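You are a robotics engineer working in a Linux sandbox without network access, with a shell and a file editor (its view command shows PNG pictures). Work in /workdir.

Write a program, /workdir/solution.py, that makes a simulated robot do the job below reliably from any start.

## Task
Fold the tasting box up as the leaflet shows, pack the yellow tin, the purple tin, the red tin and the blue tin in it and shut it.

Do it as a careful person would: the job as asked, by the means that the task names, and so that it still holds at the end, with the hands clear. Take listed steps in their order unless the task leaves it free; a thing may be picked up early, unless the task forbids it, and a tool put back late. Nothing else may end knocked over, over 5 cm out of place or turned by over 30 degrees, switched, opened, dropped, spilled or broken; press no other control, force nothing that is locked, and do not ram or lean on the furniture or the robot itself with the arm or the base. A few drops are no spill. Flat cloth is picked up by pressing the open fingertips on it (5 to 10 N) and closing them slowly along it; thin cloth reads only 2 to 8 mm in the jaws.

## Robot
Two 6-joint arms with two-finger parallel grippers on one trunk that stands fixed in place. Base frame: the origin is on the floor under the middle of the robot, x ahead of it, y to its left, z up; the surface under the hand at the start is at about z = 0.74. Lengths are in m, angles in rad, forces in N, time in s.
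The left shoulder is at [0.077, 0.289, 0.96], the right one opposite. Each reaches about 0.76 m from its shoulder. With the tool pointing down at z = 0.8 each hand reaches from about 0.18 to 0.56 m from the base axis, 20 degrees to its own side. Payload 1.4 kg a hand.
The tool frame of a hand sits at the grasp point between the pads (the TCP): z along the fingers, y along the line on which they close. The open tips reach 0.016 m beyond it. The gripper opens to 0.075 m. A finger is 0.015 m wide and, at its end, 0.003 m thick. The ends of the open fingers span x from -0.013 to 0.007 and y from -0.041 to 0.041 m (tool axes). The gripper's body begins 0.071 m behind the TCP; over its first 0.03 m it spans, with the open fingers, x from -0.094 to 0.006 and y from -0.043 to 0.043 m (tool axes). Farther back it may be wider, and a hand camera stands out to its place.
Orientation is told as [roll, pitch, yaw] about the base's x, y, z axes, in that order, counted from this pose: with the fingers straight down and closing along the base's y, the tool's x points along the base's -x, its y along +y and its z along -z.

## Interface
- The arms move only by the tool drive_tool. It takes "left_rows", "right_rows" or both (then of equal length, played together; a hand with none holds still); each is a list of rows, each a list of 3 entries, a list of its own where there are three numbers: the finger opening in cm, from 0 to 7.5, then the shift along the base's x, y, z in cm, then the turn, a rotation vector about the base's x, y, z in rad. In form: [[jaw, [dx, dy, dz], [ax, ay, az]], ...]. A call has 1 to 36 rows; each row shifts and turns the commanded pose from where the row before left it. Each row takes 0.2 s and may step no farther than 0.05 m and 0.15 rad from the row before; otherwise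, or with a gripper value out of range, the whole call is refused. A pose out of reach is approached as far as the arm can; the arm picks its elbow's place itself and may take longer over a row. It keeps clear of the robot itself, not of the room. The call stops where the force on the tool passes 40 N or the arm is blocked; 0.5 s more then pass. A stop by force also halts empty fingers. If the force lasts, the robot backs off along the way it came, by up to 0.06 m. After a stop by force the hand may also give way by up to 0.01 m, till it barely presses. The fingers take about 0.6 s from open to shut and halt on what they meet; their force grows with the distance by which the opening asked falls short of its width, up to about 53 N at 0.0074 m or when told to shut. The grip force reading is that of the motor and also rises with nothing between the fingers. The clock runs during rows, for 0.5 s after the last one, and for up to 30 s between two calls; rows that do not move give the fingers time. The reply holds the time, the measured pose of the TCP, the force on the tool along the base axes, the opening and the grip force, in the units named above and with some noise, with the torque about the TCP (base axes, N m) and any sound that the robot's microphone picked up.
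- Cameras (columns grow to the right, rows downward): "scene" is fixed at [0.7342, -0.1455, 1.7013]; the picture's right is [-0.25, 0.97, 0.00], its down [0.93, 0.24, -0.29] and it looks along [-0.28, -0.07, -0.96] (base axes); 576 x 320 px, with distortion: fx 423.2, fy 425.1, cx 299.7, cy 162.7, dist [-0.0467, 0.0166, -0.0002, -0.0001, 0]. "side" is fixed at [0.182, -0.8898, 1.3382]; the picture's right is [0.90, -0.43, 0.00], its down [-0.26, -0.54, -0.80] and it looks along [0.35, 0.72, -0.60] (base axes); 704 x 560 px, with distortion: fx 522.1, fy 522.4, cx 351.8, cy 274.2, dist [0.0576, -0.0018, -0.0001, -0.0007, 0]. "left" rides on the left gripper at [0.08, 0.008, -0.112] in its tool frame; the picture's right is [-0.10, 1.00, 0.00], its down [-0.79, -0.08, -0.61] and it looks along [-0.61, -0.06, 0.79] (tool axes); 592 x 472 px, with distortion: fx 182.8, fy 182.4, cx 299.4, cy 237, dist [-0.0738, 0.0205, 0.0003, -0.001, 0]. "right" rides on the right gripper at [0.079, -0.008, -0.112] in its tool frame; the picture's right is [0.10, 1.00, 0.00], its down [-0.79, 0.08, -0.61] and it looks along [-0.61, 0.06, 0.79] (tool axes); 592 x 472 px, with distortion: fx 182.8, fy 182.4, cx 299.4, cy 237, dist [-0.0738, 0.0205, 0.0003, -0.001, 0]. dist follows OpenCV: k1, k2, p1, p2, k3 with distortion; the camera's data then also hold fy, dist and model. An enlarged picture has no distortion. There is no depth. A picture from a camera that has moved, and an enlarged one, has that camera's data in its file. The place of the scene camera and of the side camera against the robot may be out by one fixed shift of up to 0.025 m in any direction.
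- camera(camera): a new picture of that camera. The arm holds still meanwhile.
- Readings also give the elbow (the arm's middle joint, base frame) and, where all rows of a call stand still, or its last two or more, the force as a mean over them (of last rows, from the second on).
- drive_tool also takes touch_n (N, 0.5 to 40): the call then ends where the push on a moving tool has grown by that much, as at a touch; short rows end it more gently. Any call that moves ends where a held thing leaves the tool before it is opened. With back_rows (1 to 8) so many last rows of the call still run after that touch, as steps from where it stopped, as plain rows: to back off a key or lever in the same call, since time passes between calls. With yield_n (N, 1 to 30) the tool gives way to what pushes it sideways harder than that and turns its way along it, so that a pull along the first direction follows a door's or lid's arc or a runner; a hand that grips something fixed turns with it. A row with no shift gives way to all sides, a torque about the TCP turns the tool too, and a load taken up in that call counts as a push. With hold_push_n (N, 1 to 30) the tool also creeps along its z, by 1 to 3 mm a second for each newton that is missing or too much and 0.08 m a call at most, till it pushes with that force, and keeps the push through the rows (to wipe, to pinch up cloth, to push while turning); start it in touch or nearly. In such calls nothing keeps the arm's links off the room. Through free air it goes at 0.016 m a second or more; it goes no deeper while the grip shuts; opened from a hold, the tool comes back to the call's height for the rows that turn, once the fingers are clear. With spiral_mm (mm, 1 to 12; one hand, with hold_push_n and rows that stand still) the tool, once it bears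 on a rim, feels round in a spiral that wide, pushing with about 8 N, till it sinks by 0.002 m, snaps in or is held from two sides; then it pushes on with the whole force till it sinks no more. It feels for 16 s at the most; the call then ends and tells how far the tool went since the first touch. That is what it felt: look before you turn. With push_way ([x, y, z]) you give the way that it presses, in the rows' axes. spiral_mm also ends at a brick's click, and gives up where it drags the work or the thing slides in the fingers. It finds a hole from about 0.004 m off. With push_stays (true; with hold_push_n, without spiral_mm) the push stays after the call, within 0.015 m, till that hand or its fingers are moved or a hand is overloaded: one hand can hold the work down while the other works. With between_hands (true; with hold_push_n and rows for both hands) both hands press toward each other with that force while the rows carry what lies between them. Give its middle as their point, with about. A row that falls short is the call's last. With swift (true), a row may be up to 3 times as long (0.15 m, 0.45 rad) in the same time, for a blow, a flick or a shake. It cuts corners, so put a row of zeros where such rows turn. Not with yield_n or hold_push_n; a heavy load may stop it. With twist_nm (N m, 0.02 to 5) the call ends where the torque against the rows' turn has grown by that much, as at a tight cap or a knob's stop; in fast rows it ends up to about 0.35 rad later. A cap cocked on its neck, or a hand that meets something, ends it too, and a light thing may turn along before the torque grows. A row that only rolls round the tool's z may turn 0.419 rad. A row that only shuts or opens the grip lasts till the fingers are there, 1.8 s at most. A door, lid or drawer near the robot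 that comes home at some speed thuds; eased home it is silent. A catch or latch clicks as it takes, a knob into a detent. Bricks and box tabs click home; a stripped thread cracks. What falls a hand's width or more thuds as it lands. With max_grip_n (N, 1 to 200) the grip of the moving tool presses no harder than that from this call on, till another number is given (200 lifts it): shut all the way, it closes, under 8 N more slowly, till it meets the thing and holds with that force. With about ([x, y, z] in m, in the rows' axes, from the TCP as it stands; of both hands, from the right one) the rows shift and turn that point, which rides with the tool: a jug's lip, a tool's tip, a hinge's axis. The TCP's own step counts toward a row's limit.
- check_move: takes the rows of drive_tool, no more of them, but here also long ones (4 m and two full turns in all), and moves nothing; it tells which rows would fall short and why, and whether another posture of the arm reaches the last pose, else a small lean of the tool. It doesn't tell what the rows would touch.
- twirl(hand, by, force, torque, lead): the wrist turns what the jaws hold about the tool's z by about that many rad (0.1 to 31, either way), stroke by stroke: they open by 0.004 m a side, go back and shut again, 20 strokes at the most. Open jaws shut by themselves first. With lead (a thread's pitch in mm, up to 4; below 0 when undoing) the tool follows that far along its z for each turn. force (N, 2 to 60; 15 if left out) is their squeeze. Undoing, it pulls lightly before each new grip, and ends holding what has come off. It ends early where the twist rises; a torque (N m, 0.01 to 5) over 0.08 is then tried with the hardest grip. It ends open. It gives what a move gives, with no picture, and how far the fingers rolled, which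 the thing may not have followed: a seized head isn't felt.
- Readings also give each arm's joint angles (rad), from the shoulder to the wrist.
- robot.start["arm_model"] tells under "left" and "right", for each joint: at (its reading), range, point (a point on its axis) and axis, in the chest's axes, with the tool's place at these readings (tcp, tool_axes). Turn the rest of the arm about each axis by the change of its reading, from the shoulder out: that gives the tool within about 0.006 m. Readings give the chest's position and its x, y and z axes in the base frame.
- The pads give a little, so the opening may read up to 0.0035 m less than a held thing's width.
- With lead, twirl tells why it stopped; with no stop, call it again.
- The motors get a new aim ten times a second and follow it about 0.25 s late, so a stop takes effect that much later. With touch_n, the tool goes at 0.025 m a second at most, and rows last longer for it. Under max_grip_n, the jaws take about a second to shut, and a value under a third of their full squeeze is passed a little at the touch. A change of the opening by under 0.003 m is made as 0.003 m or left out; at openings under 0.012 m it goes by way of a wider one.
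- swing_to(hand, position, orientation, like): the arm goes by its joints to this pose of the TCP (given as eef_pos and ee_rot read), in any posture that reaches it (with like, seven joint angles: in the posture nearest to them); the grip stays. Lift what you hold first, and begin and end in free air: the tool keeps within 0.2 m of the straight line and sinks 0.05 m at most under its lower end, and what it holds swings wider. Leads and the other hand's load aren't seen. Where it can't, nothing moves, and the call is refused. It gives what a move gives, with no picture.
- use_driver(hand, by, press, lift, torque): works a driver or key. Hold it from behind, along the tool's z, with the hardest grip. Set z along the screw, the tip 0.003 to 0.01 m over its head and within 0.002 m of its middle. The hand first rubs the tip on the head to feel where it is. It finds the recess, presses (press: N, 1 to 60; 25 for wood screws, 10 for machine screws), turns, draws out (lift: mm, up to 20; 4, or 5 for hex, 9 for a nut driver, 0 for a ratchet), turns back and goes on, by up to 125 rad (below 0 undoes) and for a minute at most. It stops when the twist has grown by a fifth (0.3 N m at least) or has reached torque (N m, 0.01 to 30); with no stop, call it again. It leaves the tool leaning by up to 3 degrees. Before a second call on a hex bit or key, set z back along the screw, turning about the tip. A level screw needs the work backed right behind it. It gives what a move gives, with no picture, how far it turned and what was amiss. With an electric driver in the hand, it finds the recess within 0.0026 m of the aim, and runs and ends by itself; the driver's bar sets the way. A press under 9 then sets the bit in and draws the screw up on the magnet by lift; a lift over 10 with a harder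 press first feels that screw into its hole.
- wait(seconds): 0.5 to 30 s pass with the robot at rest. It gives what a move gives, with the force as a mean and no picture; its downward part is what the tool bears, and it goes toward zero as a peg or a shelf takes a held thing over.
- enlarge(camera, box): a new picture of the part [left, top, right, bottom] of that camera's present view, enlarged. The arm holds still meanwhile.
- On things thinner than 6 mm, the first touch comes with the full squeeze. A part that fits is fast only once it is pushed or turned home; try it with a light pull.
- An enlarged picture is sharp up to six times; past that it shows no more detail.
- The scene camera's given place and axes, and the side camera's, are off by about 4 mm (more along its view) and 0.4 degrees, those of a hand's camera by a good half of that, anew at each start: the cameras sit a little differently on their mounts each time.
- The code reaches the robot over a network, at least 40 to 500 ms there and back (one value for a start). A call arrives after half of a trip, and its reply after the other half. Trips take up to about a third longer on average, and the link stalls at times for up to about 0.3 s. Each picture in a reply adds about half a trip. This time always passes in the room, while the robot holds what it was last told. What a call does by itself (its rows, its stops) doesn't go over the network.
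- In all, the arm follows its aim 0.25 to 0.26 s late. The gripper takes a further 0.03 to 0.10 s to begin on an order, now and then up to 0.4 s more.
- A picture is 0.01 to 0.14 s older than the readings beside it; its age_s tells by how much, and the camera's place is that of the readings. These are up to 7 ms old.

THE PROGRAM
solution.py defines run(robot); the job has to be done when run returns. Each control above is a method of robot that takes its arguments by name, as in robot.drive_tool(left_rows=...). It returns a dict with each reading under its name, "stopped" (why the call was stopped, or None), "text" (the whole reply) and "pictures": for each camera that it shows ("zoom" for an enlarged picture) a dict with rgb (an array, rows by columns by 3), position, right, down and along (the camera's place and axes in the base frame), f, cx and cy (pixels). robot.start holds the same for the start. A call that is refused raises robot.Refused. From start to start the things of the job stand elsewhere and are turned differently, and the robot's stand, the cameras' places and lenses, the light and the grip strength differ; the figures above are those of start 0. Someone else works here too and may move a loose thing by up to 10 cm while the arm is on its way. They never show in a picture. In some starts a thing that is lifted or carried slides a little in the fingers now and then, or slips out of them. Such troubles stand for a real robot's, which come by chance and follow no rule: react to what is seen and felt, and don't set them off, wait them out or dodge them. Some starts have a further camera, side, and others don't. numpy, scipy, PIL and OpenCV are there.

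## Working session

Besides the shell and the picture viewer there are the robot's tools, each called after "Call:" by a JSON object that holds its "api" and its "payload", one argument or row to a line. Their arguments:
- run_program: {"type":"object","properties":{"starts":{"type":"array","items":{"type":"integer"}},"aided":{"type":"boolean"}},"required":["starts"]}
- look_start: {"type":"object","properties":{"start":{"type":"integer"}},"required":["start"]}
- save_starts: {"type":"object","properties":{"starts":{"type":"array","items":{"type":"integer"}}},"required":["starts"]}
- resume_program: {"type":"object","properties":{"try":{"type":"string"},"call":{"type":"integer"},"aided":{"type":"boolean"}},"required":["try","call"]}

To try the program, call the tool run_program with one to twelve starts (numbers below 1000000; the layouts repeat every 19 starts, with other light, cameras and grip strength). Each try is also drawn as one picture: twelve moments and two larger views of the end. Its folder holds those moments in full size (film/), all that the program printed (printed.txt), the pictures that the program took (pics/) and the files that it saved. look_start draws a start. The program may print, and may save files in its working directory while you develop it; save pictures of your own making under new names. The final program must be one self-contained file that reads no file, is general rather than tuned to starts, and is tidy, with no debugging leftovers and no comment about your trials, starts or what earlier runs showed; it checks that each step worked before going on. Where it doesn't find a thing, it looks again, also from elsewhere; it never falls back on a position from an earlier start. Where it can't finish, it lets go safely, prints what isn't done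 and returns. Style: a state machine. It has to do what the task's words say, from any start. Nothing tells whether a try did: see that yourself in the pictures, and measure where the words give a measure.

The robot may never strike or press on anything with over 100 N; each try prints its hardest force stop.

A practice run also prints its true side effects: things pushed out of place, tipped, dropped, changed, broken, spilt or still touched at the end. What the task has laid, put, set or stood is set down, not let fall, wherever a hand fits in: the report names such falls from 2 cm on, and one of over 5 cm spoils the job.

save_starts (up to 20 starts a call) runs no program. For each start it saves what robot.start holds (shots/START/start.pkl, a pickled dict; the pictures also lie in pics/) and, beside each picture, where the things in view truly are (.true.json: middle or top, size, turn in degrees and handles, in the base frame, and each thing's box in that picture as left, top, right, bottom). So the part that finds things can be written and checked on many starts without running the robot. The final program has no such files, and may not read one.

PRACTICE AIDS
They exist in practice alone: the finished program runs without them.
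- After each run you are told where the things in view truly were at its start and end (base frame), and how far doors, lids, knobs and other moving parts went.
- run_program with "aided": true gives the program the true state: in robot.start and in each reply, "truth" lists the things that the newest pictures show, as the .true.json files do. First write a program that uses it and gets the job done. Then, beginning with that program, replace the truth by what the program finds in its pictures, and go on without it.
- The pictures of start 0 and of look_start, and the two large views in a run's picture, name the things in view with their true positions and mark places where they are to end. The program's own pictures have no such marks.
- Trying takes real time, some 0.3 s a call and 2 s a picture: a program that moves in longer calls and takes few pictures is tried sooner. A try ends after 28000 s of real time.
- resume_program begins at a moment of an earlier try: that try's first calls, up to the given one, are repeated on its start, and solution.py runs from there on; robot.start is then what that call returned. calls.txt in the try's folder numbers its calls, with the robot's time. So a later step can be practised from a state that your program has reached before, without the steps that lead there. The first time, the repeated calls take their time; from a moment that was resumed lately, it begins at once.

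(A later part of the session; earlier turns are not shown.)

```bash
cd /workdir && cat src/d_see.py
```

```text
# ---------------------------------------------------------------- seeing

def sample(image, pixels):
    pixels = np.asarray(pixels, np.float32)
    flat = pixels.reshape(len(pixels), -1, 2)
    values = cv2.remap(image, flat[..., 0], flat[..., 1], cv2.INTER_LINEAR, borderMode=cv2.BORDER_REPLICATE)
    return values.reshape(pixels.shape[:-1] + image.shape[2:])


class View:
    """A picture with its camera."""

    def __init__(self, picture):
        self.rgb = cv2.GaussianBlur(picture["rgb"].astype(np.float32), (0, 0), 0.7)
        self.eye = np.array(picture["position"], float)
        axes = np.column_stack([picture["right"], picture["down"], picture["along"]])
        self.axes = Rotation.from_matrix(axes).as_matrix()
        self.focal = np.array([picture["f"], picture.get("fy", picture["f"])])
        self.middle = np.array([picture["cx"], picture["cy"]])
        self.lens = np.array(picture.get("dist", np.zeros(5)), float)
        self.size = np.array(self.rgb.shape[1::-1])
        self.blocked = np.zeros(self.rgb.shape[:2], np.uint8)
        self.light = np.log(self.rgb.mean(axis=2) + 8)

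    def balance(self, grey):
        """grey is the table's colour; what is redder than that is warm."""
        self.even = (self.rgb * (grey[0] / grey)).astype(np.float32)
        red, blue = self.even[..., 0], self.even[..., 2]
        self.warm = red - blue
        self.warmth = self.warm / (red + blue + 16)

    def ground(self, pixels, height=TABLE):
        """The points at this height that the pixels show."""
        flat = cv2.undistortPoints(((pixels - self.middle) / self.focal).reshape(-1, 1, 2), np.eye(3), self.lens)[:, 0]
        rays = np.c_[flat, np.ones(len(flat))] @ self.axes.T
        return self.eye + rays * (height - self.eye[2]) / np.minimum(rays[:, 2:], -0.05)

    def card(self):
        """How much like card each pixel is, from 0 to 1."""
        return np.clip((self.warmth - 0.11) / 0.07, 0, 1) * np.clip((0.36 - self.warmth) / 0.07, 0, 1)

    def project(self, points, eye=None, axes=None):
        local = (points - (self.eye if eye is None else eye)) @ (self.axes if axes is None else axes)
        flat = local[..., :2] / np.maximum(local[..., 2:], 0.25 * np.linalg.norm(local, axis=-1, keepdims=True))
        x, y = flat[..., 0], flat[..., 1]
        k1, k2, p1, p2 = self.lens[:4]
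        r2 = x * x + y * y
        scale = 1 + k1 * r2 + k2 * r2 * r2
        bent = np.stack([x * scale + 2 * p1 * x * y + p2 * (r2 + 2 * x * x), y * scale + p1 * (r2 + 2 * y * y) + 2 * p2 * x * y], -1)
        return bent * self.focal + self.middle

    def block(self, balls, spare=2.0):
        """Marks the pixels that these balls hide."""
        for ball in balls:
            local = (ball[:3] - self.eye) @ self.axes
            far = np.linalg.norm(local)
            if far < ball[3] + 0.02 or local[2] < 0.1 * far:
                continue
            a = unit(np.cross(ball[:3] - self.eye, self.axes[:, 0] + 0.37 * self.axes[:, 1]))
            b = unit(np.cross(ball[:3] - self.eye, a))
            angles = np.arange(12) * np.pi / 6
            ring = ball[:3] + (ball[3] + spare * MM) * (np.outer(np.cos(angles), a) + np.outer(np.sin(angles), b))
            cv2.fillConvexPoly(self.blocked, np.round(self.project(ring)).astype(np.int32), 1)

    def block_trunk(self):
        """Marks the pixels that the beam in front of the robot hides."""
        for y in np.arange(-0.42, 0.41, 0.04):
            for x in (0.02, 0.08):
                corners = np.array([(x + a, y + b, z) for a in (0, 0.062) for b in (0, 0.04) for z in (0.78, 0.842)])
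                if (((corners - self.eye) @ self.axes[:, 2]) > 0.02).all():
                    cv2.fillConvexPoly(self.blocked, cv2.convexHull(np.round(self.project(corners)).astype(np.int32)), 1)

    def shows(self, pixels, border=4):
        inside = ((pixels > border) & (pixels < self.size - 1 - border)).all(axis=-1)
        return inside & (sample(self.blocked, pixels) == 0)


class Rims:
    """The points of the card's rims that a view should show, and the way out of the card at each."""

    def __init__(self, view, box, names):
        frames, parts = box.frames(), []
        for index, panel in enumerate(PANELS):
            if panel.name in names:
                R, t = frames[panel.name]
                look = (view.eye - t) @ R - panel.rim
                face = -np.sign(np.sum(look * panel.rim_normals, axis=1)) * np.sign(look[:, 2])
                flat = panel.rim + np.outer(face * CARD / 2, Z)
                points = flat @ R.T + t
                beyond = np.cross(np.cross(Z, panel.rim_normals), look)
                beyond *= np.sign(np.sum(beyond * (panel.rim_normals + np.outer(face, Z)), axis=1))[:, None]
                beyond = beyond / np.linalg.norm(beyond, axis=1, keepdims=True) @ R.T
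                parts.append((np.full(len(flat), index), points, np.cross(Z, panel.rim_normals) @ R.T, beyond,
                              np.abs(look[:, 2])))
        panel, points, along, beyond, over = (np.concatenate(part) for part in zip(*parts))
        pixels = view.project(points)
        tangent = view.project(points + MM * along) - pixels
        scale = np.linalg.norm(tangent, axis=1)
        normal = tangent[:, ::-1] * [1, -1] / (scale[:, None] + 1e-9)
        normal *= np.sign(np.sum(normal * (view.project(points + MM * beyond) - pixels), axis=1))[:, None]
        far = np.linalg.norm(points - view.eye, axis=1)
        probe = np.maximum(2.5 * MM, 2 * far / view.focal[0])[:, None]
        own, behind = np.split(box.hit(view.eye, np.vstack([points, points + probe * beyond])), 2)
        keep = view.shows(pixels) & (own > 1 - 6 * MM / far) & (behind > 1 + np.maximum(9 * MM / far, 6 * MM / (over + 1e-6)))
        self.panel, self.points, self.pixels, self.normal = panel[keep], points[keep], pixels[keep], normal[keep]
        self.outline = np.isinf(behind[keep])
        self.weight = np.minimum(1.0, scale[keep] * 5 / 3)

    def slopes(self, view, box):
        """How far (pixels) each point moves across its rim with the camera's place and turn, the box's, and each fold."""
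        pull = np.column_stack([np.sum((view.project(self.points + 1e-5 * way) - self.pixels) * self.normal, axis=1) / 1e-5
                                for way in np.eye(3)])
        columns = [-pull, -np.cross(self.points - view.eye, pull), pull[:, :2], np.cross(self.points - box.centre, pull)[:, 2:]]
        frames = box.frames()
        for index, panel in enumerate(PANELS):
            R, t = frames[panel.name]
            swing = np.cross(self.points - R @ panel.crease - t, pull) @ R @ np.cross(panel.out, Z)
            columns.append((swing * CARRIES[index, self.panel])[:, None])
        return np.hstack(columns)

    def contrast(self, view, reach):
        """How much like a rim (about 1 for a clear one) the picture is at each step of a pixel across each point."""
        steps = np.arange(-reach - 1, reach + 2)
        across = self.pixels[:, None] + steps[:, None] * self.normal[:, None]
        pixels = across[:, :, None] + np.array([-1.5, 0, 1.5])[:, None] * (self.normal[:, ::-1] * [1, -1])[:, None, None]
        warm, light = sample(view.warm, pixels).mean(axis=2), sample(view.light, pixels).mean(axis=2)
        cooler = (warm[:, :-2] - warm[:, 2:]) / (0.25 * np.exp(light[:, :-2]))
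        shade = (light[:, 2:] - light[:, :-2]) / 0.12
        shade = np.maximum(shade, -0.5 * shade)
        shown = view.shows(across[:, 1:-1])
        on_grey = self.outline & ((warm / np.exp(light))[:, -2:].min(axis=1) < 0.2)
        return np.where(on_grey[:, None], cooler, np.where(self.outline[:, None], np.maximum(cooler, 0.5 * shade), shade)) * shown

    def search(self, view, reach):
        """The offset (pixels) of the rim found across each point, and how far to trust it."""
        contrast = self.contrast(view, reach + 1)
        left, mid, right = contrast[:, :-2], contrast[:, 1:-1], contrast[:, 2:]
        steps = np.arange(-reach, reach + 1)
        merit = np.minimum(mid, 0.8) * (mid >= left) * (mid >= right) * (np.minimum(left, right) != 0) * np.exp(-0.5 * (steps / reach) ** 2)
        row, best = np.arange(len(merit)), merit.argmax(axis=1)
        left, mid, right = left[row, best], mid[row, best], right[row, best]
        offset = steps[best] + np.clip(0.5 * (right - left) / np.maximum(2 * mid - left - right, 1e-6), -0.5, 0.5)
        trust = np.clip((mid - 0.15) / 0.35, 0, 1) * (merit[row, best] > 0) * np.where(self.outline, 1.0, 0.4)
        return offset, trust * self.weight


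def fit_box(view, box, prior, names, reaches):
    """Moves the camera, the box and its folds until the rims of the named panels lie on those in the picture.

    prior is the covariance of the camera's place and turn, the box's place and yaw, and the folds. Gives the box, the
    change, its covariance, and how much of the outline was found and should have been.
    """
    spread, start, view = np.linalg.cholesky(prior), box, copy.copy(view)
    eye, axes, x = view.eye, view.axes, np.zeros(len(prior))
    for reach in reaches:
        rims = Rims(view, box, names)
        if rims.outline.sum() < 15:
            return start, np.zeros(len(prior)), prior, 0.0, 1.0
        offset, trust = rims.search(view, reach)
        slope, step = rims.slopes(view, box) @ spread, np.zeros(len(x))
        for width in (reach, reach / 2, reach / 3, reach / 4, reach / 4):
            weight = trust / (1 + ((offset - slope @ step) / max(width, 0.8)) ** 2) ** 2 / (0.7 + 0.25 * reach) ** 2
            system = slope.T @ (slope * weight[:, None]) + np.eye(len(x))
            step = np.linalg.solve(system, slope.T @ (weight * offset) - x)
        x = x + step
        change = spread @ x
        view.eye, view.axes = eye + change[:3], turn(change[3:6]) @ axes
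        box = Box(*(start.centre[:2] + change[6:8]), start.yaw + change[8],
                  {panel.name: start.folds[panel.name] + d for panel, d in zip(PANELS, change[9:])})
    found = (np.abs(offset - slope @ step) < 1.3) & (trust > 0.1)
    DEBUG[:] = (rims, offset, trust, found, view)
    weight = rims.weight * rims.outline
    return box, change, spread @ np.linalg.solve(system, spread.T), weight @ found, weight.sum()


DEBUG = []


def scan_fold(view, box, name, angles, names):
    """For each angle of a crease, how well the rims of the named panels are borne out by the picture."""
    scores = []
    for angle in angles:
        rims = Rims(view, box.folded({name: angle}), names)
        contrast = rims.contrast(view, 2) * [0.6, 0.9, 1, 0.9, 0.6] if len(rims.panel) else np.zeros((0, 1))
        scores.append(rims.weight @ (np.clip(contrast.max(axis=1), 0, 1) - np.where(rims.outline, 0.45, 0.3)))
    return np.array(scores)


def search_box(view, box, shifts, yaws):
    """The place among these shifts and turns of the box where it covers most card and has least card around it."""
    frames = box.frames()
    inside = np.vstack([(0.8 * p.rim[::4] + 0.2 * p.corners.mean(axis=0)) @ frames[p.name][0].T + frames[p.name][1] for p in PANELS])
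    grid = np.stack(np.meshgrid(np.arange(-380, 240, 18.0), np.arange(-190, 191, 18.0), [0.0]), -1).reshape(-1, 3)
    ground = box.centre + grid @ frames[None][0].T * MM
    covered = np.isfinite(box.hit(view.eye, ground))
    apart = np.linalg.norm(ground[:, None] - ground[covered], axis=2).min(axis=1)
    around = ground[(apart > 10 * MM) & (apart < 38 * MM)]
    points = np.vstack([inside, around]) - box.centre
    signs = np.r_[np.full(len(inside), 1 / len(inside)), np.full(len(around), -1 / len(around))]
    card = cv2.GaussianBlur(np.where(view.blocked > 0, 0, view.card() - 0.5).astype(np.float32), (0, 0), 2)
    card[[0, -1]] = card[:, [0, -1]] = 0
    best = (-np.inf, box)
    for yaw in yaws:
        scores = sample(card, view.project(points @ turn(yaw * Z).T + box.centre + shifts[:, None])) @ signs
        if scores.max() > best[0]:
            best = (scores.max(), box.place(*(box.centre + shifts[scores.argmax()])[:2], box.yaw + yaw))
    return best[1]


def square_grid(half, step):
    steps = np.arange(-half, half + step / 2, step)
    return np.stack(np.meshgrid(steps, steps, [0.0]), -1).reshape(-1, 3)


TINS = {"yellow": (43, 7, 0.48), "purple": (283, 22, 0.2), "red": (6, 11, 0.38), "blue": (219, 18, 0.25)}
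TIN_RADIUS, TIN_HEIGHT = 0.024, 0.033
RING = np.array([heading(angle) for angle in np.arange(24) * np.pi / 12])


def find_tin(view, colour, floor=TABLE):
    """Where the foot of a tin stands and how much of its outline bears that out, from 0 to 1."""
    hue, spread, least = TINS[colour]
    hsv = cv2.cvtColor(view.even, cv2.COLOR_RGB2HSV)
    mask = (np.abs(wrap((hsv[..., 0] - hue) * DEG)) < spread * DEG) & (hsv[..., 1] > least) & (hsv[..., 1] * hsv[..., 2] > 10)
    _, labels, stats, middles = cv2.connectedComponentsWithStats(mask.astype(np.uint8))
    coloured = np.argwhere((labels > 0) & (stats[labels, cv2.CC_STAT_AREA] > 4))[:, ::-1]
    shape, best = np.vstack([0.023 * RING, 0.023 * RING + 0.025 * Z, 0.022 * RING + TIN_HEIGHT * Z]), (None, 0.0)
    for label in 1 + np.argsort(-stats[1:, cv2.CC_STAT_AREA])[:5]:
        first = view.ground(middles[label], floor + TIN_HEIGHT / 2)[0] - TIN_HEIGHT / 2 * Z
        size = np.sqrt(cv2.contourArea(cv2.convexHull(view.project(first + shape).astype(np.float32))))
        pixels = coloured[np.linalg.norm(coloured - middles[label], axis=1) < 1.1 * size]
        if not max(15, 0.25 * size ** 2) < len(pixels) < 1.6 * size ** 2 or not 0.1 < first[0] < 0.85 or abs(first[1]) > 0.6:
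            continue
        ends = pixels[(pixels @ RING[:, :2].T).argmax(axis=0)]
        shown, reach = view.shows(ends + 2 * RING[:, :2], 1), np.sum(ends * RING[:, :2], axis=1) + 0.3

        def misses(shift):
            return ((view.project(first + shape + [*shift, 0]) @ RING[:, :2].T).max(axis=0) - reach) * shown / (1.2 + 0.05 * size)

        fit = least_squares(misses, [0, 0], loss="soft_l1", x_scale=0.01)
        share = np.mean(shown & (np.abs(fit.fun) < 1))
        if share > best[1]:
            best = (first + [*fit.x, 0], share)
    return best


FINGER_OUTLINE = np.array([(-43, 0, -40), (-20.5, 0, -5), (-5, 0, 14.3), (6.5, 0, 14.3), (6.5, 2.66, 14.3), (8, 6.55, -14.4),
                           (8, 19.3, -45)]) * MM


def camera_slip(view, pose, gap):
    """How far (tool axes) a hand's camera sits from its given place, by the outline of the fingers in its picture."""
    edges, counts = np.diff(FINGER_OUTLINE, axis=0), [8, 7, 4, 2, 8, 10]
    half = np.vstack([a + np.outer((np.arange(n) + 0.5) / n, e) for a, e, n in zip(FINGER_OUTLINE, edges, counts)]) + gap / 2 * Y
    ways = np.repeat(edges, counts, axis=0) / 20
    points = pose.p + np.vstack([half, half * [1, -1, 1]]) @ pose.R.T
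    ways = np.vstack([ways, ways * [-1, 1, -1]]) @ pose.R.T
    slip, rows = np.zeros(3), np.arange(len(points))
    for reach in (9, 6, 3, 2):
        pixels = view.project(points - slip)
        normal = (view.project(points - slip + ways) - pixels)[:, ::-1] * [1, -1]
        normal *= np.sign(normal[0] @ (view.project(pose.p) - pixels[0])) / np.linalg.norm(normal, axis=1, keepdims=True)
        steps = np.arange(-reach - 2, reach + 3)
        profile = sample(view.rgb.mean(axis=2), pixels[:, None] + steps[:, None] * normal[:, None])
        rise = profile[:, 2:] - profile[:, :-2]
        best = rise[:, 1:-1].argmax(axis=1) + 1
        left, mid, right = rise[rows, best - 1], rise[rows, best], rise[rows, best + 1]
        found = pixels + (steps[best + 1] + np.clip(0.5 * (right - left) / np.maximum(2 * mid - left - right, 1e-6), -0.5, 0.5))[:, None] * normal
        trust = np.clip((mid - 5) / 10, 0, 1)
        slip = least_squares(lambda s: np.r_[2 * trust * np.sum((view.project(points - s) - found) * normal, axis=1), s / 0.004],
                             slip, loss="cauchy", x_scale=MM).x
    return slip @ pose.R


class Belief:
    """Where the box is, how it is folded and how far the arms and the scene camera are off, with the covariance."""

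    BOX, FOLDS, SCENE = slice(0, 3), slice(3, 3 + len(PANELS)), slice(20, 26)
    LASTING, PASSING = {"left": slice(26, 32), "right": slice(32, 38)}, {"left": slice(38, 44), "right": slice(44, 50)}
    PASSING_SPREAD = np.array([0.15, 0.2, 0.25, 0.45, 0.45, 0.3]) * DEG

    def __init__(self):
        lasting = np.array([0.5, 0.7, 0.9, 1.8, 1.8, 2.5]) * DEG
        self.box, self.errors, self.found, self.share = Box(0.38, -0.1, 90 * DEG), np.zeros(50), 0.0, 0.0
        self.spread = np.diag(np.r_[np.ones(3), [0.1 * DEG] * len(PANELS), [0.013] * 3, [0.3 * DEG] * 3, lasting, lasting,
                                    np.tile(self.PASSING_SPREAD, 2)] ** 2)

    def offset(self, arm):
        return self.errors[self.LASTING[arm.name]] + self.errors[self.PASSING[arm.name]]

    def forget(self, part, spread):
        self.spread[part, :] = self.spread[:, part] = 0
        self.spread[part, part] = np.diag(np.square(spread))

    def moved(self, shift=0.003, yaw=1 * DEG, to=None):
        """The box may have moved by about this much, from where it was or from the place given."""
        self.box = self.box if to is None else self.box.place(*to)
        self.spread[self.BOX, self.BOX] += np.diag(np.square([shift, shift, yaw]))

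    def expect(self, name, angle, doubt):
        """A crease should now stand at about this angle (degrees)."""
        index = 3 + NAMES.index(name)
        self.box = self.box.folded({name: angle * DEG})
        self.forget(slice(index, index + 1), [doubt * DEG])

    def doubt(self, name):
        index = 3 + NAMES.index(name)
        return np.sqrt(self.spread[index, index])

    def placed(self, view):
        """The view with its camera where it is believed to be."""
        view = copy.copy(view)
        if view.arm:
            hand = view.arm.pose(view.joints + self.offset(view.arm))
            view.eye, view.axes = hand.p + hand.R @ view.mount[0], hand.R @ view.mount[1]
        else:
            view.eye, view.axes = view.mount[0] + self.errors[20:23], turn(self.errors[23:26]) @ view.mount[1]
        return view

    def fit(self, view, names, reaches):
        """Learns from the rims of the named panels in a view."""
        view, link = self.placed(view), np.zeros((26, len(self.errors)))
        link[6:, :20] = np.eye(20)
        if view.arm:
            link[:6, self.LASTING[view.arm.name]] = link[:6, self.PASSING[view.arm.name]] = view.arm.rates(view.joints, view.eye)
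        else:
            link[:6, self.SCENE] = np.eye(6)
        prior = link @ self.spread @ link.T + np.diag(np.r_[[0.2 * MM] * 3, [0.1 * DEG] * 3, [1e-5] * 20] ** 2)
        self.box, change, spread, self.found, due = fit_box(view, self.box, prior, names, reaches)
        gain = np.linalg.solve(prior, link @ self.spread).T
        self.errors += gain @ change
        self.spread -= gain @ (prior - spread) @ gain.T
        self.spread = (self.spread + self.spread.T) / 2
        self.share = self.found / due

    def after(self, view):
        """The belief after a view: first the panels whose folds are known are fitted, then the others are sought."""
        unknown = [name for name in NAMES if self.doubt(name) > 6 * DEG]
        known = [name for name in NAMES if not any(name in carried_by(each) for each in unknown)]
        first = copy.deepcopy(self)
        first.fit(view, known, (14, 9, 5, 3, 2))
        if not unknown:
            return first
        placed = first.placed(view)
        for name in unknown:
            loose = {each for other in unknown[unknown.index(name) + 1:] for each in carried_by(other)}
            steps = np.arange(-50 if "ear" in name else 0, 136, 2.5) * DEG - self.box.folds[name]
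            scores = scan_fold(placed, first.box, name, self.box.folds[name] + steps, set(carried_by(name)) - loose)
            scores -= np.log(1 + (steps / self.doubt(name)) ** 2)
            best = scores.argmax()
            likely = np.exp(0.7 * (scores - scores[best]))
            doubt = np.sqrt(np.average((steps - steps[best]) ** 2, weights=likely))
            first.box = first.box.folded({name: self.box.folds[name] + steps[best]})
            first.expect(name, first.box.folds[name] / DEG, max(4, doubt / DEG))
        first.moved(0.001, 0.3 * DEG)
        first.fit(view, NAMES, (4, 3, 2))
        return first


class Eyes:
    """Takes pictures and keeps the belief."""

    def __init__(self, body):
        self.body, self.belief, self.mounts, self.greys = body, Belief(), {}, {}
        self.tins = {}

    @property
    def box(self):
        return self.belief.box

    def picture(self, camera):
        return self.body.robot.camera(camera=camera)["pictures"][camera]

    def view(self, arm=None):
        """A new picture of a hand's camera or the scene camera, with the arms masked."""
        name = arm.name if arm else "scene"
        view = View(self.picture(name))
        view.arm, view.mount = arm, (view.eye, view.axes)
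        if arm:
            read = arm.read
            if name not in self.mounts:
                self.mounts[name] = ((view.eye - read.p) @ read.R + camera_slip(view, read, arm.gap), read.R.T @ view.axes)
            view.mount, view.joints = self.mounts[name], arm.joints(arm.now) - arm.offset
            self.belief.spread[Belief.PASSING[name], Belief.PASSING[name]] += np.diag(Belief.PASSING_SPREAD ** 2)
        view = self.belief.placed(view)
        for other in self.body.arms:
            view.block(other.balls(other.now, other.gap), 2 if other is arm else 10)
        view.block_trunk()
        pixels = view.project(square_grid(0.3, 0.01) * [0.55, 1, 0] + [0.42, -0.05, TABLE])
        colours = sample(view.rgb, pixels)[view.shows(pixels)] + 1
        if len(colours) > (800 if name in self.greys else 50):
            ranked = colours[np.argsort(colours[:, 0] / colours[:, 2])]
            self.greys[name] = np.median(ranked[len(ranked) // 10:len(ranked) // 5], axis=0)
        view.balance(self.greys.get(name, np.array([1.15, 1.08, 1.0])))
        return view

    def spot_tins(self, view, colours, least=0.5):
        """Notes where a view shows these tins; gives those that it does show."""
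        found = {colour: find_tin(view, colour) for colour in colours}
        found = {colour: place for colour, (place, share) in found.items() if share >= least}
        self.tins.update(found)
        return found

    def look(self, arm=None, far=0.12, turned=30 * DEG):
        """Looks at the box, and seeks it that far around if it is not where it should be; tells whether it was found."""
        view = self.view(arm)
        self.belief.moved(0.002, 0.6 * DEG)
        best = self.belief.after(view)
        if best.share < 0.8:
            place = search_box(view, self.box, square_grid(far, far / 15), np.linspace(-turned, turned, 17))
            if np.linalg.norm(place.centre - best.box.centre) > 0.008 or abs(place.yaw - best.box.yaw) > 4 * DEG:
                other = copy.deepcopy(self.belief)
                other.box = place
                other.forget(Belief.BOX, [0.02, 0.02, 6 * DEG])
                best = max(best, other.after(view), key=lambda belief: belief.found * belief.share)
        self.share = best.share
        if best.share > 0.5:
            self.belief = best
            for each in self.body.arms:
                each.correct(best.offset(each))
        self.seen = self.belief.placed(view)
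        return best.share > 0.5
```

```bash
cd /workdir && cat dev/h1.py dev/h2.py
```

```text
def note(arm, tag, box=None, more=''):
    body = arm.body
    extra = [l for l in body.reading['text'].split('\n') if 'sound' in l or 'click' in l or 'heard' in l]
    A = np.eye(3) if box is None else np.array([box.u, box.v, Z])
    print('%-6s t%.0f g %.1f Fg %.0f' % (tag, body.reading['t'], arm.gap / MM, arm.grip), 'push', np.round(A @ arm.push, 1), 'F', np.round(A @ arm.force), 'off', np.round(A @ (arm.now.tip - arm.aim.tip) * 1000), more, *extra)

def show(arm, cr, tag):
    a, z, r = cr.read(arm.now, arm.gap)
    print('%-6s t%.0f a %.1f z %.1f psi %.1f g %.1f Fg %.0f F %.0f %.0f' % (tag, arm.body.reading['t'], a / MM, z / MM, r / DEG, arm.gap / MM, arm.grip, arm.force @ cr.out, arm.force[2]))

FLAPS = {'right side': (0, 81.5, 50, 1), 'left side': (0, -81.5, 50, -1), 'inner wall': (134, 10, 52.5, 1), 'tuck': (-284.5, 0, 42.8, -1),
         'right wing': (-222, 77.5, 41.5, 1), 'left wing': (-222, -77.5, 41.5, -1)}
def crease_of(box, name):
    u, v, length, flip = FLAPS[name]; out = PANEL[name].out
    return Crease(box.at(u, v), out[0] * box.u + out[1] * box.v, length * MM, flip)

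LEVEL = -2.5 * DEG
SLIDING = 0.35
def land(arm, pose, press, point=TIP * Z):
    arm.to(pose, speed=0.016).to(push=-press * Z, point=point).go()

def leaning(box, arm, lean):
    """closing along u, the hand leaning toward its own end of the box"""
    return tool_axes(box.u, -np.cos(lean) * Z - np.sin(lean) * arm.side * box.u)

def begin(body, eyes):
    body.left.swing(Pose([0.28, 0.28, 0.92], DOWN)); body.right.swing(Pose([0.33, -0.15, 0.93], DOWN)).go()
    eyes.belief.forget(Belief.BOX, [0.02, 0.02, 0.1])
    eyes.look(None, 0.24, 64 * DEG); eyes.look(body.right)

def between(box, goal, share):
    return box.place(*(box.centre + share * (goal.centre - box.centre))[:2], box.yaw + share * wrap(goal.yaw - box.yaw))

def drag_track(arm, box, goal, spots):
    best = (-np.inf, None)
    for rank, (u, lean) in enumerate((u, lean) for lean in (10, 25, 40) for u in spots):
        track = [Pose.of_tip(each.at(u, 0, 3), leaning(between(box, goal, 0.5), arm, lean * DEG)) for each in (between(box, goal, t) for t in np.linspace(0, 1, 9))]
        merit = min(1, arm.room([track[0].shifted(0.04 * Z)] + track[::4])) - 0.02 * rank
        if merit > best[0]: best = (merit, track)
    return best

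def drag(body, eyes, goal):
    L, R = body.arms; box = eyes.box; press = 8
    tracks = {R: drag_track(R, box, goal, (-170, -110, -230, -50))[1]}
    R.swing(tracks[R][0].shifted(0.05 * Z), jaw=0).go(max_grip_n=10)
    merit, track = drag_track(L, box, goal, (110, 150, 60))
    if merit > 0.1:
        tracks[L] = track; L.swing(track[0].shifted(0.05 * Z), jaw=0)
    else:
        goal = goal.place(*goal.centre[:2], box.yaw); tracks[R] = drag_track(R, box, goal, (-50, -110, 0))[1]
    for arm, track in tracks.items():
        arm.to(track[0].shifted(0.05 * Z)).to(track[0].shifted(0.01 * Z), speed=0.08)
    body.go(max_grip_n=10)
    for arm, track in tracks.items():
        arm.to(track[0], speed=0.016).to(push=-press * Z)
    body.go()
    starts = {arm: arm.now.tip - track[0].tip for arm, track in tracks.items()}
    rows = int(max(track[0].distance(track[1])[0] for track in tracks.values()) / 0.012) + 1
    for arm, track in tracks.items():
        note(arm, 'down', box)
        way = track[-1].tip - track[-2].tip
        pull = SLIDING * press * way / (np.linalg.norm(way) + 0.5 * MM)
        for pose in track[1:]:
            arm.to(pose.shifted(starts[arm] * [1, 1, 0]), push=pull - press * Z, rows=rows, speed=9)
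    body.go()
    for arm in tracks:
        note(arm, 'drag', box); arm.to(push=arm.push + arm.shortfall(3) * [1, 1, 0], rows=3)
    body.go()
    for arm in tracks:
        note(arm, 'drag', box); arm.to(arm.now, push=-2 * Z, rows=3).to(push=0).rise(0.09)
    body.go()
    eyes.belief.moved(0.008, 3 * DEG, (*goal.centre[:2], goal.yaw))

WORK = (0.35, -0.07, 88 * DEG)
def place(body, eyes):
    for attempt in range(4):
        box = eyes.box; goal = box.place(*WORK)
        if np.linalg.norm(goal.centre - box.centre) < 0.01 and abs(goal.yaw - box.yaw) < 4 * DEG:
            break
        drag(body, eyes, goal); eyes.look(body.left)
    body.left.swing(Pose([0.28, 0.22, 0.92], DOWN)).go()

def meet_edge(arm, cr, inside, reach, gap, press):
    """Sets the hand down astride the flap and closes till the outer pad is on its edge; corrects the crease by the touch."""
    level = -np.arcsin(CARD / gap) - 1 * DEG
    arm.to(cr.pose(inside, 0.011, level, gap), jaw=gap, speed=0.07).go(max_grip_n=200)
    miss = inside - cr.read(arm.now, gap)[0]
    land(arm, cr.pose(inside + miss / 2, CARD - MM, level, gap), press, cr.finger(gap, 0.55)); show(arm, cr, 'down')
    inside, height, _ = cr.read(arm.now, gap)
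    cr.place = cr.place + (height - CARD) * Z
    gap = min(gap - 4 * MM, reach + inside + MM)
    while gap > reach - 12 * MM:
        arm.to(cr.pose(inside, CARD - MM / 2, level, gap), jaw=gap, point=cr.finger(gap, 0.6), rows=2).go()
        if arm.grip > 3:
            return True
        gap -= 3.5 * MM
    return False

def first_lift(arm, cr, top):
    L = cr.length; start = min(19 * MM, OPEN - L - 6 * MM)
    if meet_edge(arm, cr, start, L, min(OPEN, L + start + 9 * MM), 24):
        g = arm.gap; inside = cr.read(arm.now, g)[0]
        n = int(top / DEG * 0.9)
        for t in np.arange(1, n + 1) / n:
            arm.to(cr.pose(inside - 2 * MM * t, CARD, LEVEL + t * (top - LEVEL), g - t * (4 * MM) * (top / (20 * DEG)) ** 2), jaw=L - 10 * MM, spin=9, push=-24 * Z, point=cr.finger(g, min(1, 0.7 + 3 * t)))
        arm.stay(1.2).go(max_grip_n=15); show(arm, cr, 'roll')
    inside, _, roll = cr.read(arm.now, arm.gap)
    arm.to(cr.pose(inside + 4 * MM, CARD + 2 * MM, roll, OPEN), jaw=OPEN, push=0, rows=3).to(arm.eased(cr.pose(start, 0.06, LEVEL, OPEN))).go(max_grip_n=200)

def lift_flap(eyes, arm, name, top=23 * DEG):
    for attempt in range(4):
        arm.swing(arm.eased(crease_of(eyes.box, name).pose(20 * MM, 0.07, LEVEL, OPEN)), jaw=OPEN).go(max_grip_n=200)
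        eyes.look(arm)
        if eyes.box.folds[name] > 7 * DEG:
            return
        first_lift(arm, crease_of(eyes.box, name), top)
        eyes.belief.expect(name, 12, 7); eyes.belief.moved()
    raise Trouble(name)

def lift_sides(body, eyes):
    lift_flap(eyes, body.right, 'left side'); lift_flap(eyes, body.right, 'right side')

def hold_down(arm, box, u, v, lean, press):
    pose = Pose.of_tip(box.at(u, v, 3), leaning(box, arm, lean))
    arm.swing(pose.shifted(0.09 * Z), jaw=0).to(pose.shifted(0.009 * Z), speed=0.08).go(max_grip_n=10)
    land(arm, pose, press)
    arm.to(arm.aim.shifted((arm.now.tip - arm.aim.tip) * [0.5, 0.5, 0]))

def crease_moment(angle):
    """N m that a crease as wide as the box needs to bend to this angle for the first time."""
    return 0.35 * min(angle, 7 * DEG + 0.42 * angle)

def push_over(arm, holder, cr, axes, rest, top, gap=0.055):
    """Places are (inside the crease, height over its middle); pushes are (inward, downward)."""
    point, hold, radius = cr.finger(gap, -1), holder.push, cr.length - 16 * MM
    def pose(place):
        return Pose.of_tip(cr.place - place[0] * cr.out + (place[1] + CARD / 2) * Z - axes[:, 1] * cr.flip * gap / 2, axes)
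    def reached():
        tip = arm.now.p + arm.now.R @ point - cr.place
        return np.array([-tip @ cr.out, tip[2] - CARD / 2])
    def step(place, push, rows=1):
        arm.to(pose(place), push=-push[0] * cr.out - push[1] * Z, point=point, rows=rows, speed=9)
        holder.to(push=hold + 0.5 * push[0] * cr.out, rows=rows)
    def face(radius, angle):
        return np.array([-radius * np.cos(angle) - CARD / 2 * np.sin(angle), radius * np.sin(angle) - CARD / 2 * np.cos(angle)])
    def tell(tag):
        got = reached()
        print('   %s got %.0f %.0f (r %.0f th %.0f) push %.1f %.1f' % (tag, *(got / MM), np.hypot(*got) / MM, (np.arctan2(got[1], -got[0]) + np.arcsin(CARD / 2 / np.hypot(*got))) / DEG, -arm.push @ cr.out, -arm.push[2]), 'F', np.round([arm.force @ cr.out, arm.force[2]]), 'off', np.round((arm.now.tip - arm.aim.tip) @ np.array([-cr.out, Z]).T / MM))
    edge = face(cr.length, rest)
    if rest < 40 * DEG:
        start = np.array([edge[0] - 9 * MM, 0])
        arm.to(pose(start + [0, 0.05]), jaw=gap).to(pose(start + [0, 0.01]), speed=0.08).go(max_grip_n=200)
        land(arm, pose(start - [0, 2 * MM]), 3, point); tell('landed')
        cr.place = cr.place + (reached()[1] - 1 * MM) * Z
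        step([edge[0], 2 * MM], [2, 0], 3)
        depth = edge[1] - 2 * MM
        for angle in np.linspace(rest, np.arcsin(min(1, (radius + depth) / cr.length)), 9)[1:]:
            step(face(cr.length, angle) - [0, depth], [4.5, 0])
    else:
        start = np.array([min(edge[0], 0) - 12 * MM, radius])
        arm.to(pose(start + [0, 0.04]), jaw=gap).to(pose(start), speed=0.08).go(max_grip_n=200)
    inward = crease_moment(90 * DEG) / radius * 0.65
    step([-2 * MM, radius], [inward, 4], 6); arm.go(); tell('upright')
    inward -= 0.13 / MM * max(0, reached()[0] + 2 * MM)
    for attempt in range(6):
        step([12 * MM, radius - MM], [inward, 2], 4); arm.go(); tell('past')
        if reached()[0] > 7 * MM:
            break
        inward += 1.2
    inward += 0.13 / MM * (12 * MM - reached()[0])
    radius = np.hypot(*reached()); first = np.arctan2(reached()[1], -reached()[0]) + CARD / 2 / radius
    for angle in np.linspace(first, top, 10)[1:]:
        place = face(radius, angle); across = np.interp(angle, [first, top], [inward, 4])
        push = [across, np.clip((crease_moment(angle) - across * place[1]) / place[0], 2, 18)]
        step(place, push)
    arm.go(); tell('over')
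    for attempt in range(2):
        got = reached(); place = np.array([got[0], got[0] * np.tan(np.pi - top) - CARD / 2 / np.cos(top)])
        push[1] = np.clip(push[1] + 0.6 / MM * (got[1] - place[1]), 4, 24)
        step(place, push, 2); step(place, push, 7); arm.go(); tell('over')
    angle_(arm.body, arm, 'left side,right side,left wing,right wing,tuck')
    for share in np.linspace(1, 0, 9)[1:]:
        step(face(radius, 90 * DEG + share * (top - 90 * DEG)), share * np.array(push))
    arm.by(0.008 * cr.out).by(0.05 * Z).go()
angle_ = angle

def raise_side(body, eyes, name, v):
    L, R = body.arms; box = eyes.box
    cr = crease_of(box, name); cr.place = cr.place - 0.015 * box.u
    axes = tool_axes(cr.flip * cr.out, np.sin(25 * DEG) * box.u - np.cos(25 * DEG) * Z)
    R.swing(Pose.of_tip(cr.place + 0.01 * cr.out + 0.075 * Z - 0.01 * box.u, axes), jaw=0.055).go(max_grip_n=200)
    hold_down(L, box, 27, v, 42 * DEG, 28)
    eyes.look(R); box = eyes.box; cr = crease_of(box, name); cr.place = cr.place - 0.015 * box.u
    push_over(R, L, cr, axes, box.folds[name], 155 * DEG)
    eyes.belief.moved(); eyes.belief.expect(name, 91, 10)
    for e in ('front', 'back'): eyes.belief.expect(name.replace('side', e + ' ear'), -30, 12)
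    R.swing(Pose.of_tip(box.at(-50, 0, 100), axes)); L.to(push=0).to(L.aim.back(0.02)).rise(0.06).go(); eyes.look(R)

def side1(body, eyes): raise_side(body, eyes, 'right side', 0)
def side2(body, eyes): raise_side(body, eyes, 'left side', 45)

def ear_pose(box, name, angle, flip, lean):
    """The pose of a hand that holds an ear at this angle by its top edge; it leans toward the ear's end by lean."""
    panel = PANEL[name]; up = PANEL[panel.parent].out
    F, t = box.folded({name: angle}).frames()[name]
    tip = panel.crease + (0.033 - 0.018 * np.tan(lean)) * panel.out + 0.007 * up
    return Pose.of_tip(F @ tip + t, F @ tool_axes(flip * Z, -up - np.tan(lean) * panel.out))

def ears(body, eyes, end):
    pusher, holder = (body.right, body.left) if end == 'back' else (body.left, body.right)
    box = eyes.box
    if holder is body.left:
        pusher.swing(Pose.of_tip(box.at(-130, 0, 120), leaning(box, pusher, 10 * DEG)), jaw=0)
        holder.swing(Pose.of_tip(box.at(110, 0, 110), leaning(box, holder, 15 * DEG)), jaw=OPEN).go(max_grip_n=200); eyes.look(holder)
        hold_down(holder, eyes.box, 55, 40, 35 * DEG, 18)
    else:
        pusher.to(push=0).to(pusher.aim.back(0.02)).rise(0.08).swing(Pose.of_tip(box.at(150, 0, 120), leaning(box, pusher, 10 * DEG))).go()
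        hold_down(holder, eyes.box, -32, 15, 20 * DEG, 18)
    for hand in ('left', 'right'):
        name = '%s %s ear' % (hand, end); top = 147 * DEG
        def held():
            return eyes.box.folded({hand + ' side': min(86 * DEG, eyes.box.folds[hand + ' side'] + 3 * DEG)})
        def path(first, flip, leans, count=8):
            return [ear_pose(held(), name, a, flip, leans) for a in np.linspace(first, top, count)]
        def merit(way):
            poses = path(*way)
            gap = held().gap(pusher.balls(poses[-1], CARD), [hand + ' side'])
            return min(1, pusher.room([poses[0].back(0.025)] + poses, 0.02), 1 + gap / 0.004) - abs(way[0] - rest) / 2
        rest = eyes.box.folds[name]
        ways = [(rest + f * DEG, flip, l * DEG) for f in (0, 15, 30, 40, 50, 58) for l in (0, 12, -12, 24) for flip in (1, -1)]
        way = max(ways, key=merit); print(name, way[0] / DEG, way[1], way[2] / DEG, merit(way))
        def start():
            return Pose.of_tip(ear_pose(eyes.box, name, eyes.box.folds[name], *way[1:]).tip, path(*way)[0].R)
        gap = 0.04 + 0.03 * np.sin(way[0] - rest)
        pusher.swing(pusher.eased(start().back(0.045)), jaw=gap).go(max_grip_n=200); eyes.look(pusher)
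        pusher.to(pusher.eased(start().back(0.04))).to(start(), speed=0.06).go()
        poses = path(*way, int((top - way[0]) / (7 * DEG)) + 2)
        pusher.to(poses[0], jaw=0, rows=6).go(max_grip_n=25); note(pusher, 'pinch')
        for pose in poses[1:]:
            pusher.to(pose, spin=9)
        pusher.stay(4).go(); note(pusher, 'top', box)
        angle(body, pusher, name + ',%s side' % hand)
        for a in np.linspace(top, 88 * DEG, 7)[1:]:
            pusher.to(ear_pose(held(), name, a, *way[1:]), spin=0.7)
        pusher.stay(0.4, jaw=0.03).to(pusher.eased(pusher.aim.back(0.025))).rise(0.03).go(max_grip_n=200)
        eyes.belief.expect(name, 86, 10); eyes.belief.expect(hand + ' side', eyes.box.folds[hand + ' side'] / DEG, 4); eyes.look(holder)
def ears1(body, eyes): ears(body, eyes, 'back')
def ears2(body, eyes): ears(body, eyes, 'front')

def lift_inner(body, eyes):
    L, R = body.arms
    L.swing(Pose([0.26, 0.26, 0.92], DOWN), jaw=0); R.to(push=0).to(R.aim.back(0.05)).by(0.05 * Z).go()
    lift_flap(eyes, R, 'inner wall', 38 * DEG)
    hold_down(R, eyes.box, -30, 15, 20 * DEG, 25)

def astride(box, inner, tilt, gap):
    """The pose of the left hand with its inner fingertip at (u, z in mm), leaning outward by tilt."""
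    R = tool_axes(box.u, -np.cos(tilt) * Z - np.sin(tilt) * box.u)
    return Pose.of_tip(box.at(inner[0], 0, inner[1]) + R[:, 1] * gap / 2, R)

FRONT = 'front wall,wall top,inner wall,left front ear,right front ear,left side,right side'
def sweep(body, eyes):
    L, R = body.arms
    L.swing(astride(eyes.box, (190, 60), 38 * DEG, 0), jaw=0).go(max_grip_n=200); eyes.look(L); box = eyes.box
    L.to(astride(box, (200, 12), 36 * DEG, 0), speed=0.08).go()
    land(L, astride(box, (198, 1), 36 * DEG, 0), 2, TIP * Z); note(L, 'down', box)
    L.to(astride(box, (180, 2), 36 * DEG, 0), push=-1 * Z - 2 * box.u, speed=0.04)
    for inner, tilt, gap, push in [((166, 14), 40, 0, (-3.5, 0.5)), ((150, 36), 48, 0, (-3.5, 0.6)), ((128, 62), 55, 25, (-3.3, 0.5)), ((101, 80), 55, 50, (-2.8, -0.8)), ((72, 79), 55, 50, (-2.2, -1.4))]:
        L.to(astride(box, inner, tilt * DEG, gap * MM), jaw=gap * MM, push=push[0] * box.u + push[1] * Z, speed=0.04, spin=0.35)
    L.go(); note(L, 'sweep', box); angle(body, L, FRONT)

def front(body, eyes):
    L, R = body.arms; box = eyes.box
    for inner, tilt, gap, push in [((46, 65), 40, 49, (-3, -3)), ((44, 52), 24, 43, (-3, -5)), ((46, 39), 8, 38, (-3, -6)), ((59, 24), 0, 24, (-2, -4))]:
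        L.to(astride(box, inner, tilt * DEG, gap * MM), jaw=gap * MM, push=push[0] * box.u + push[1] * Z, speed=0.04, spin=0.35).go(); note(L, 'sweep', box)
        angle(body, L, FRONT)
    L.to(astride(box, (73, 20), 0, 10 * MM), jaw=0, push=-2 * box.u - 2 * Z, rows=8).go(max_grip_n=35); note(L, 'shut', box); angle(body, L, FRONT)
    L.stay(2).go(); note(L, 'shut', box)
    L.to(push=0, jaw=0.03, rows=4).go(max_grip_n=200); note(L, 'open', box)
    L.to(L.aim.back(0.05)).to(Pose.of_tip(box.at(130, 0, 110), leaning(box, L, 15 * DEG))).go()
    for n in FRONT.split(','): eyes.belief.expect(n, 90, 3)
    eyes.look(L); angle(body, L, FRONT)
```

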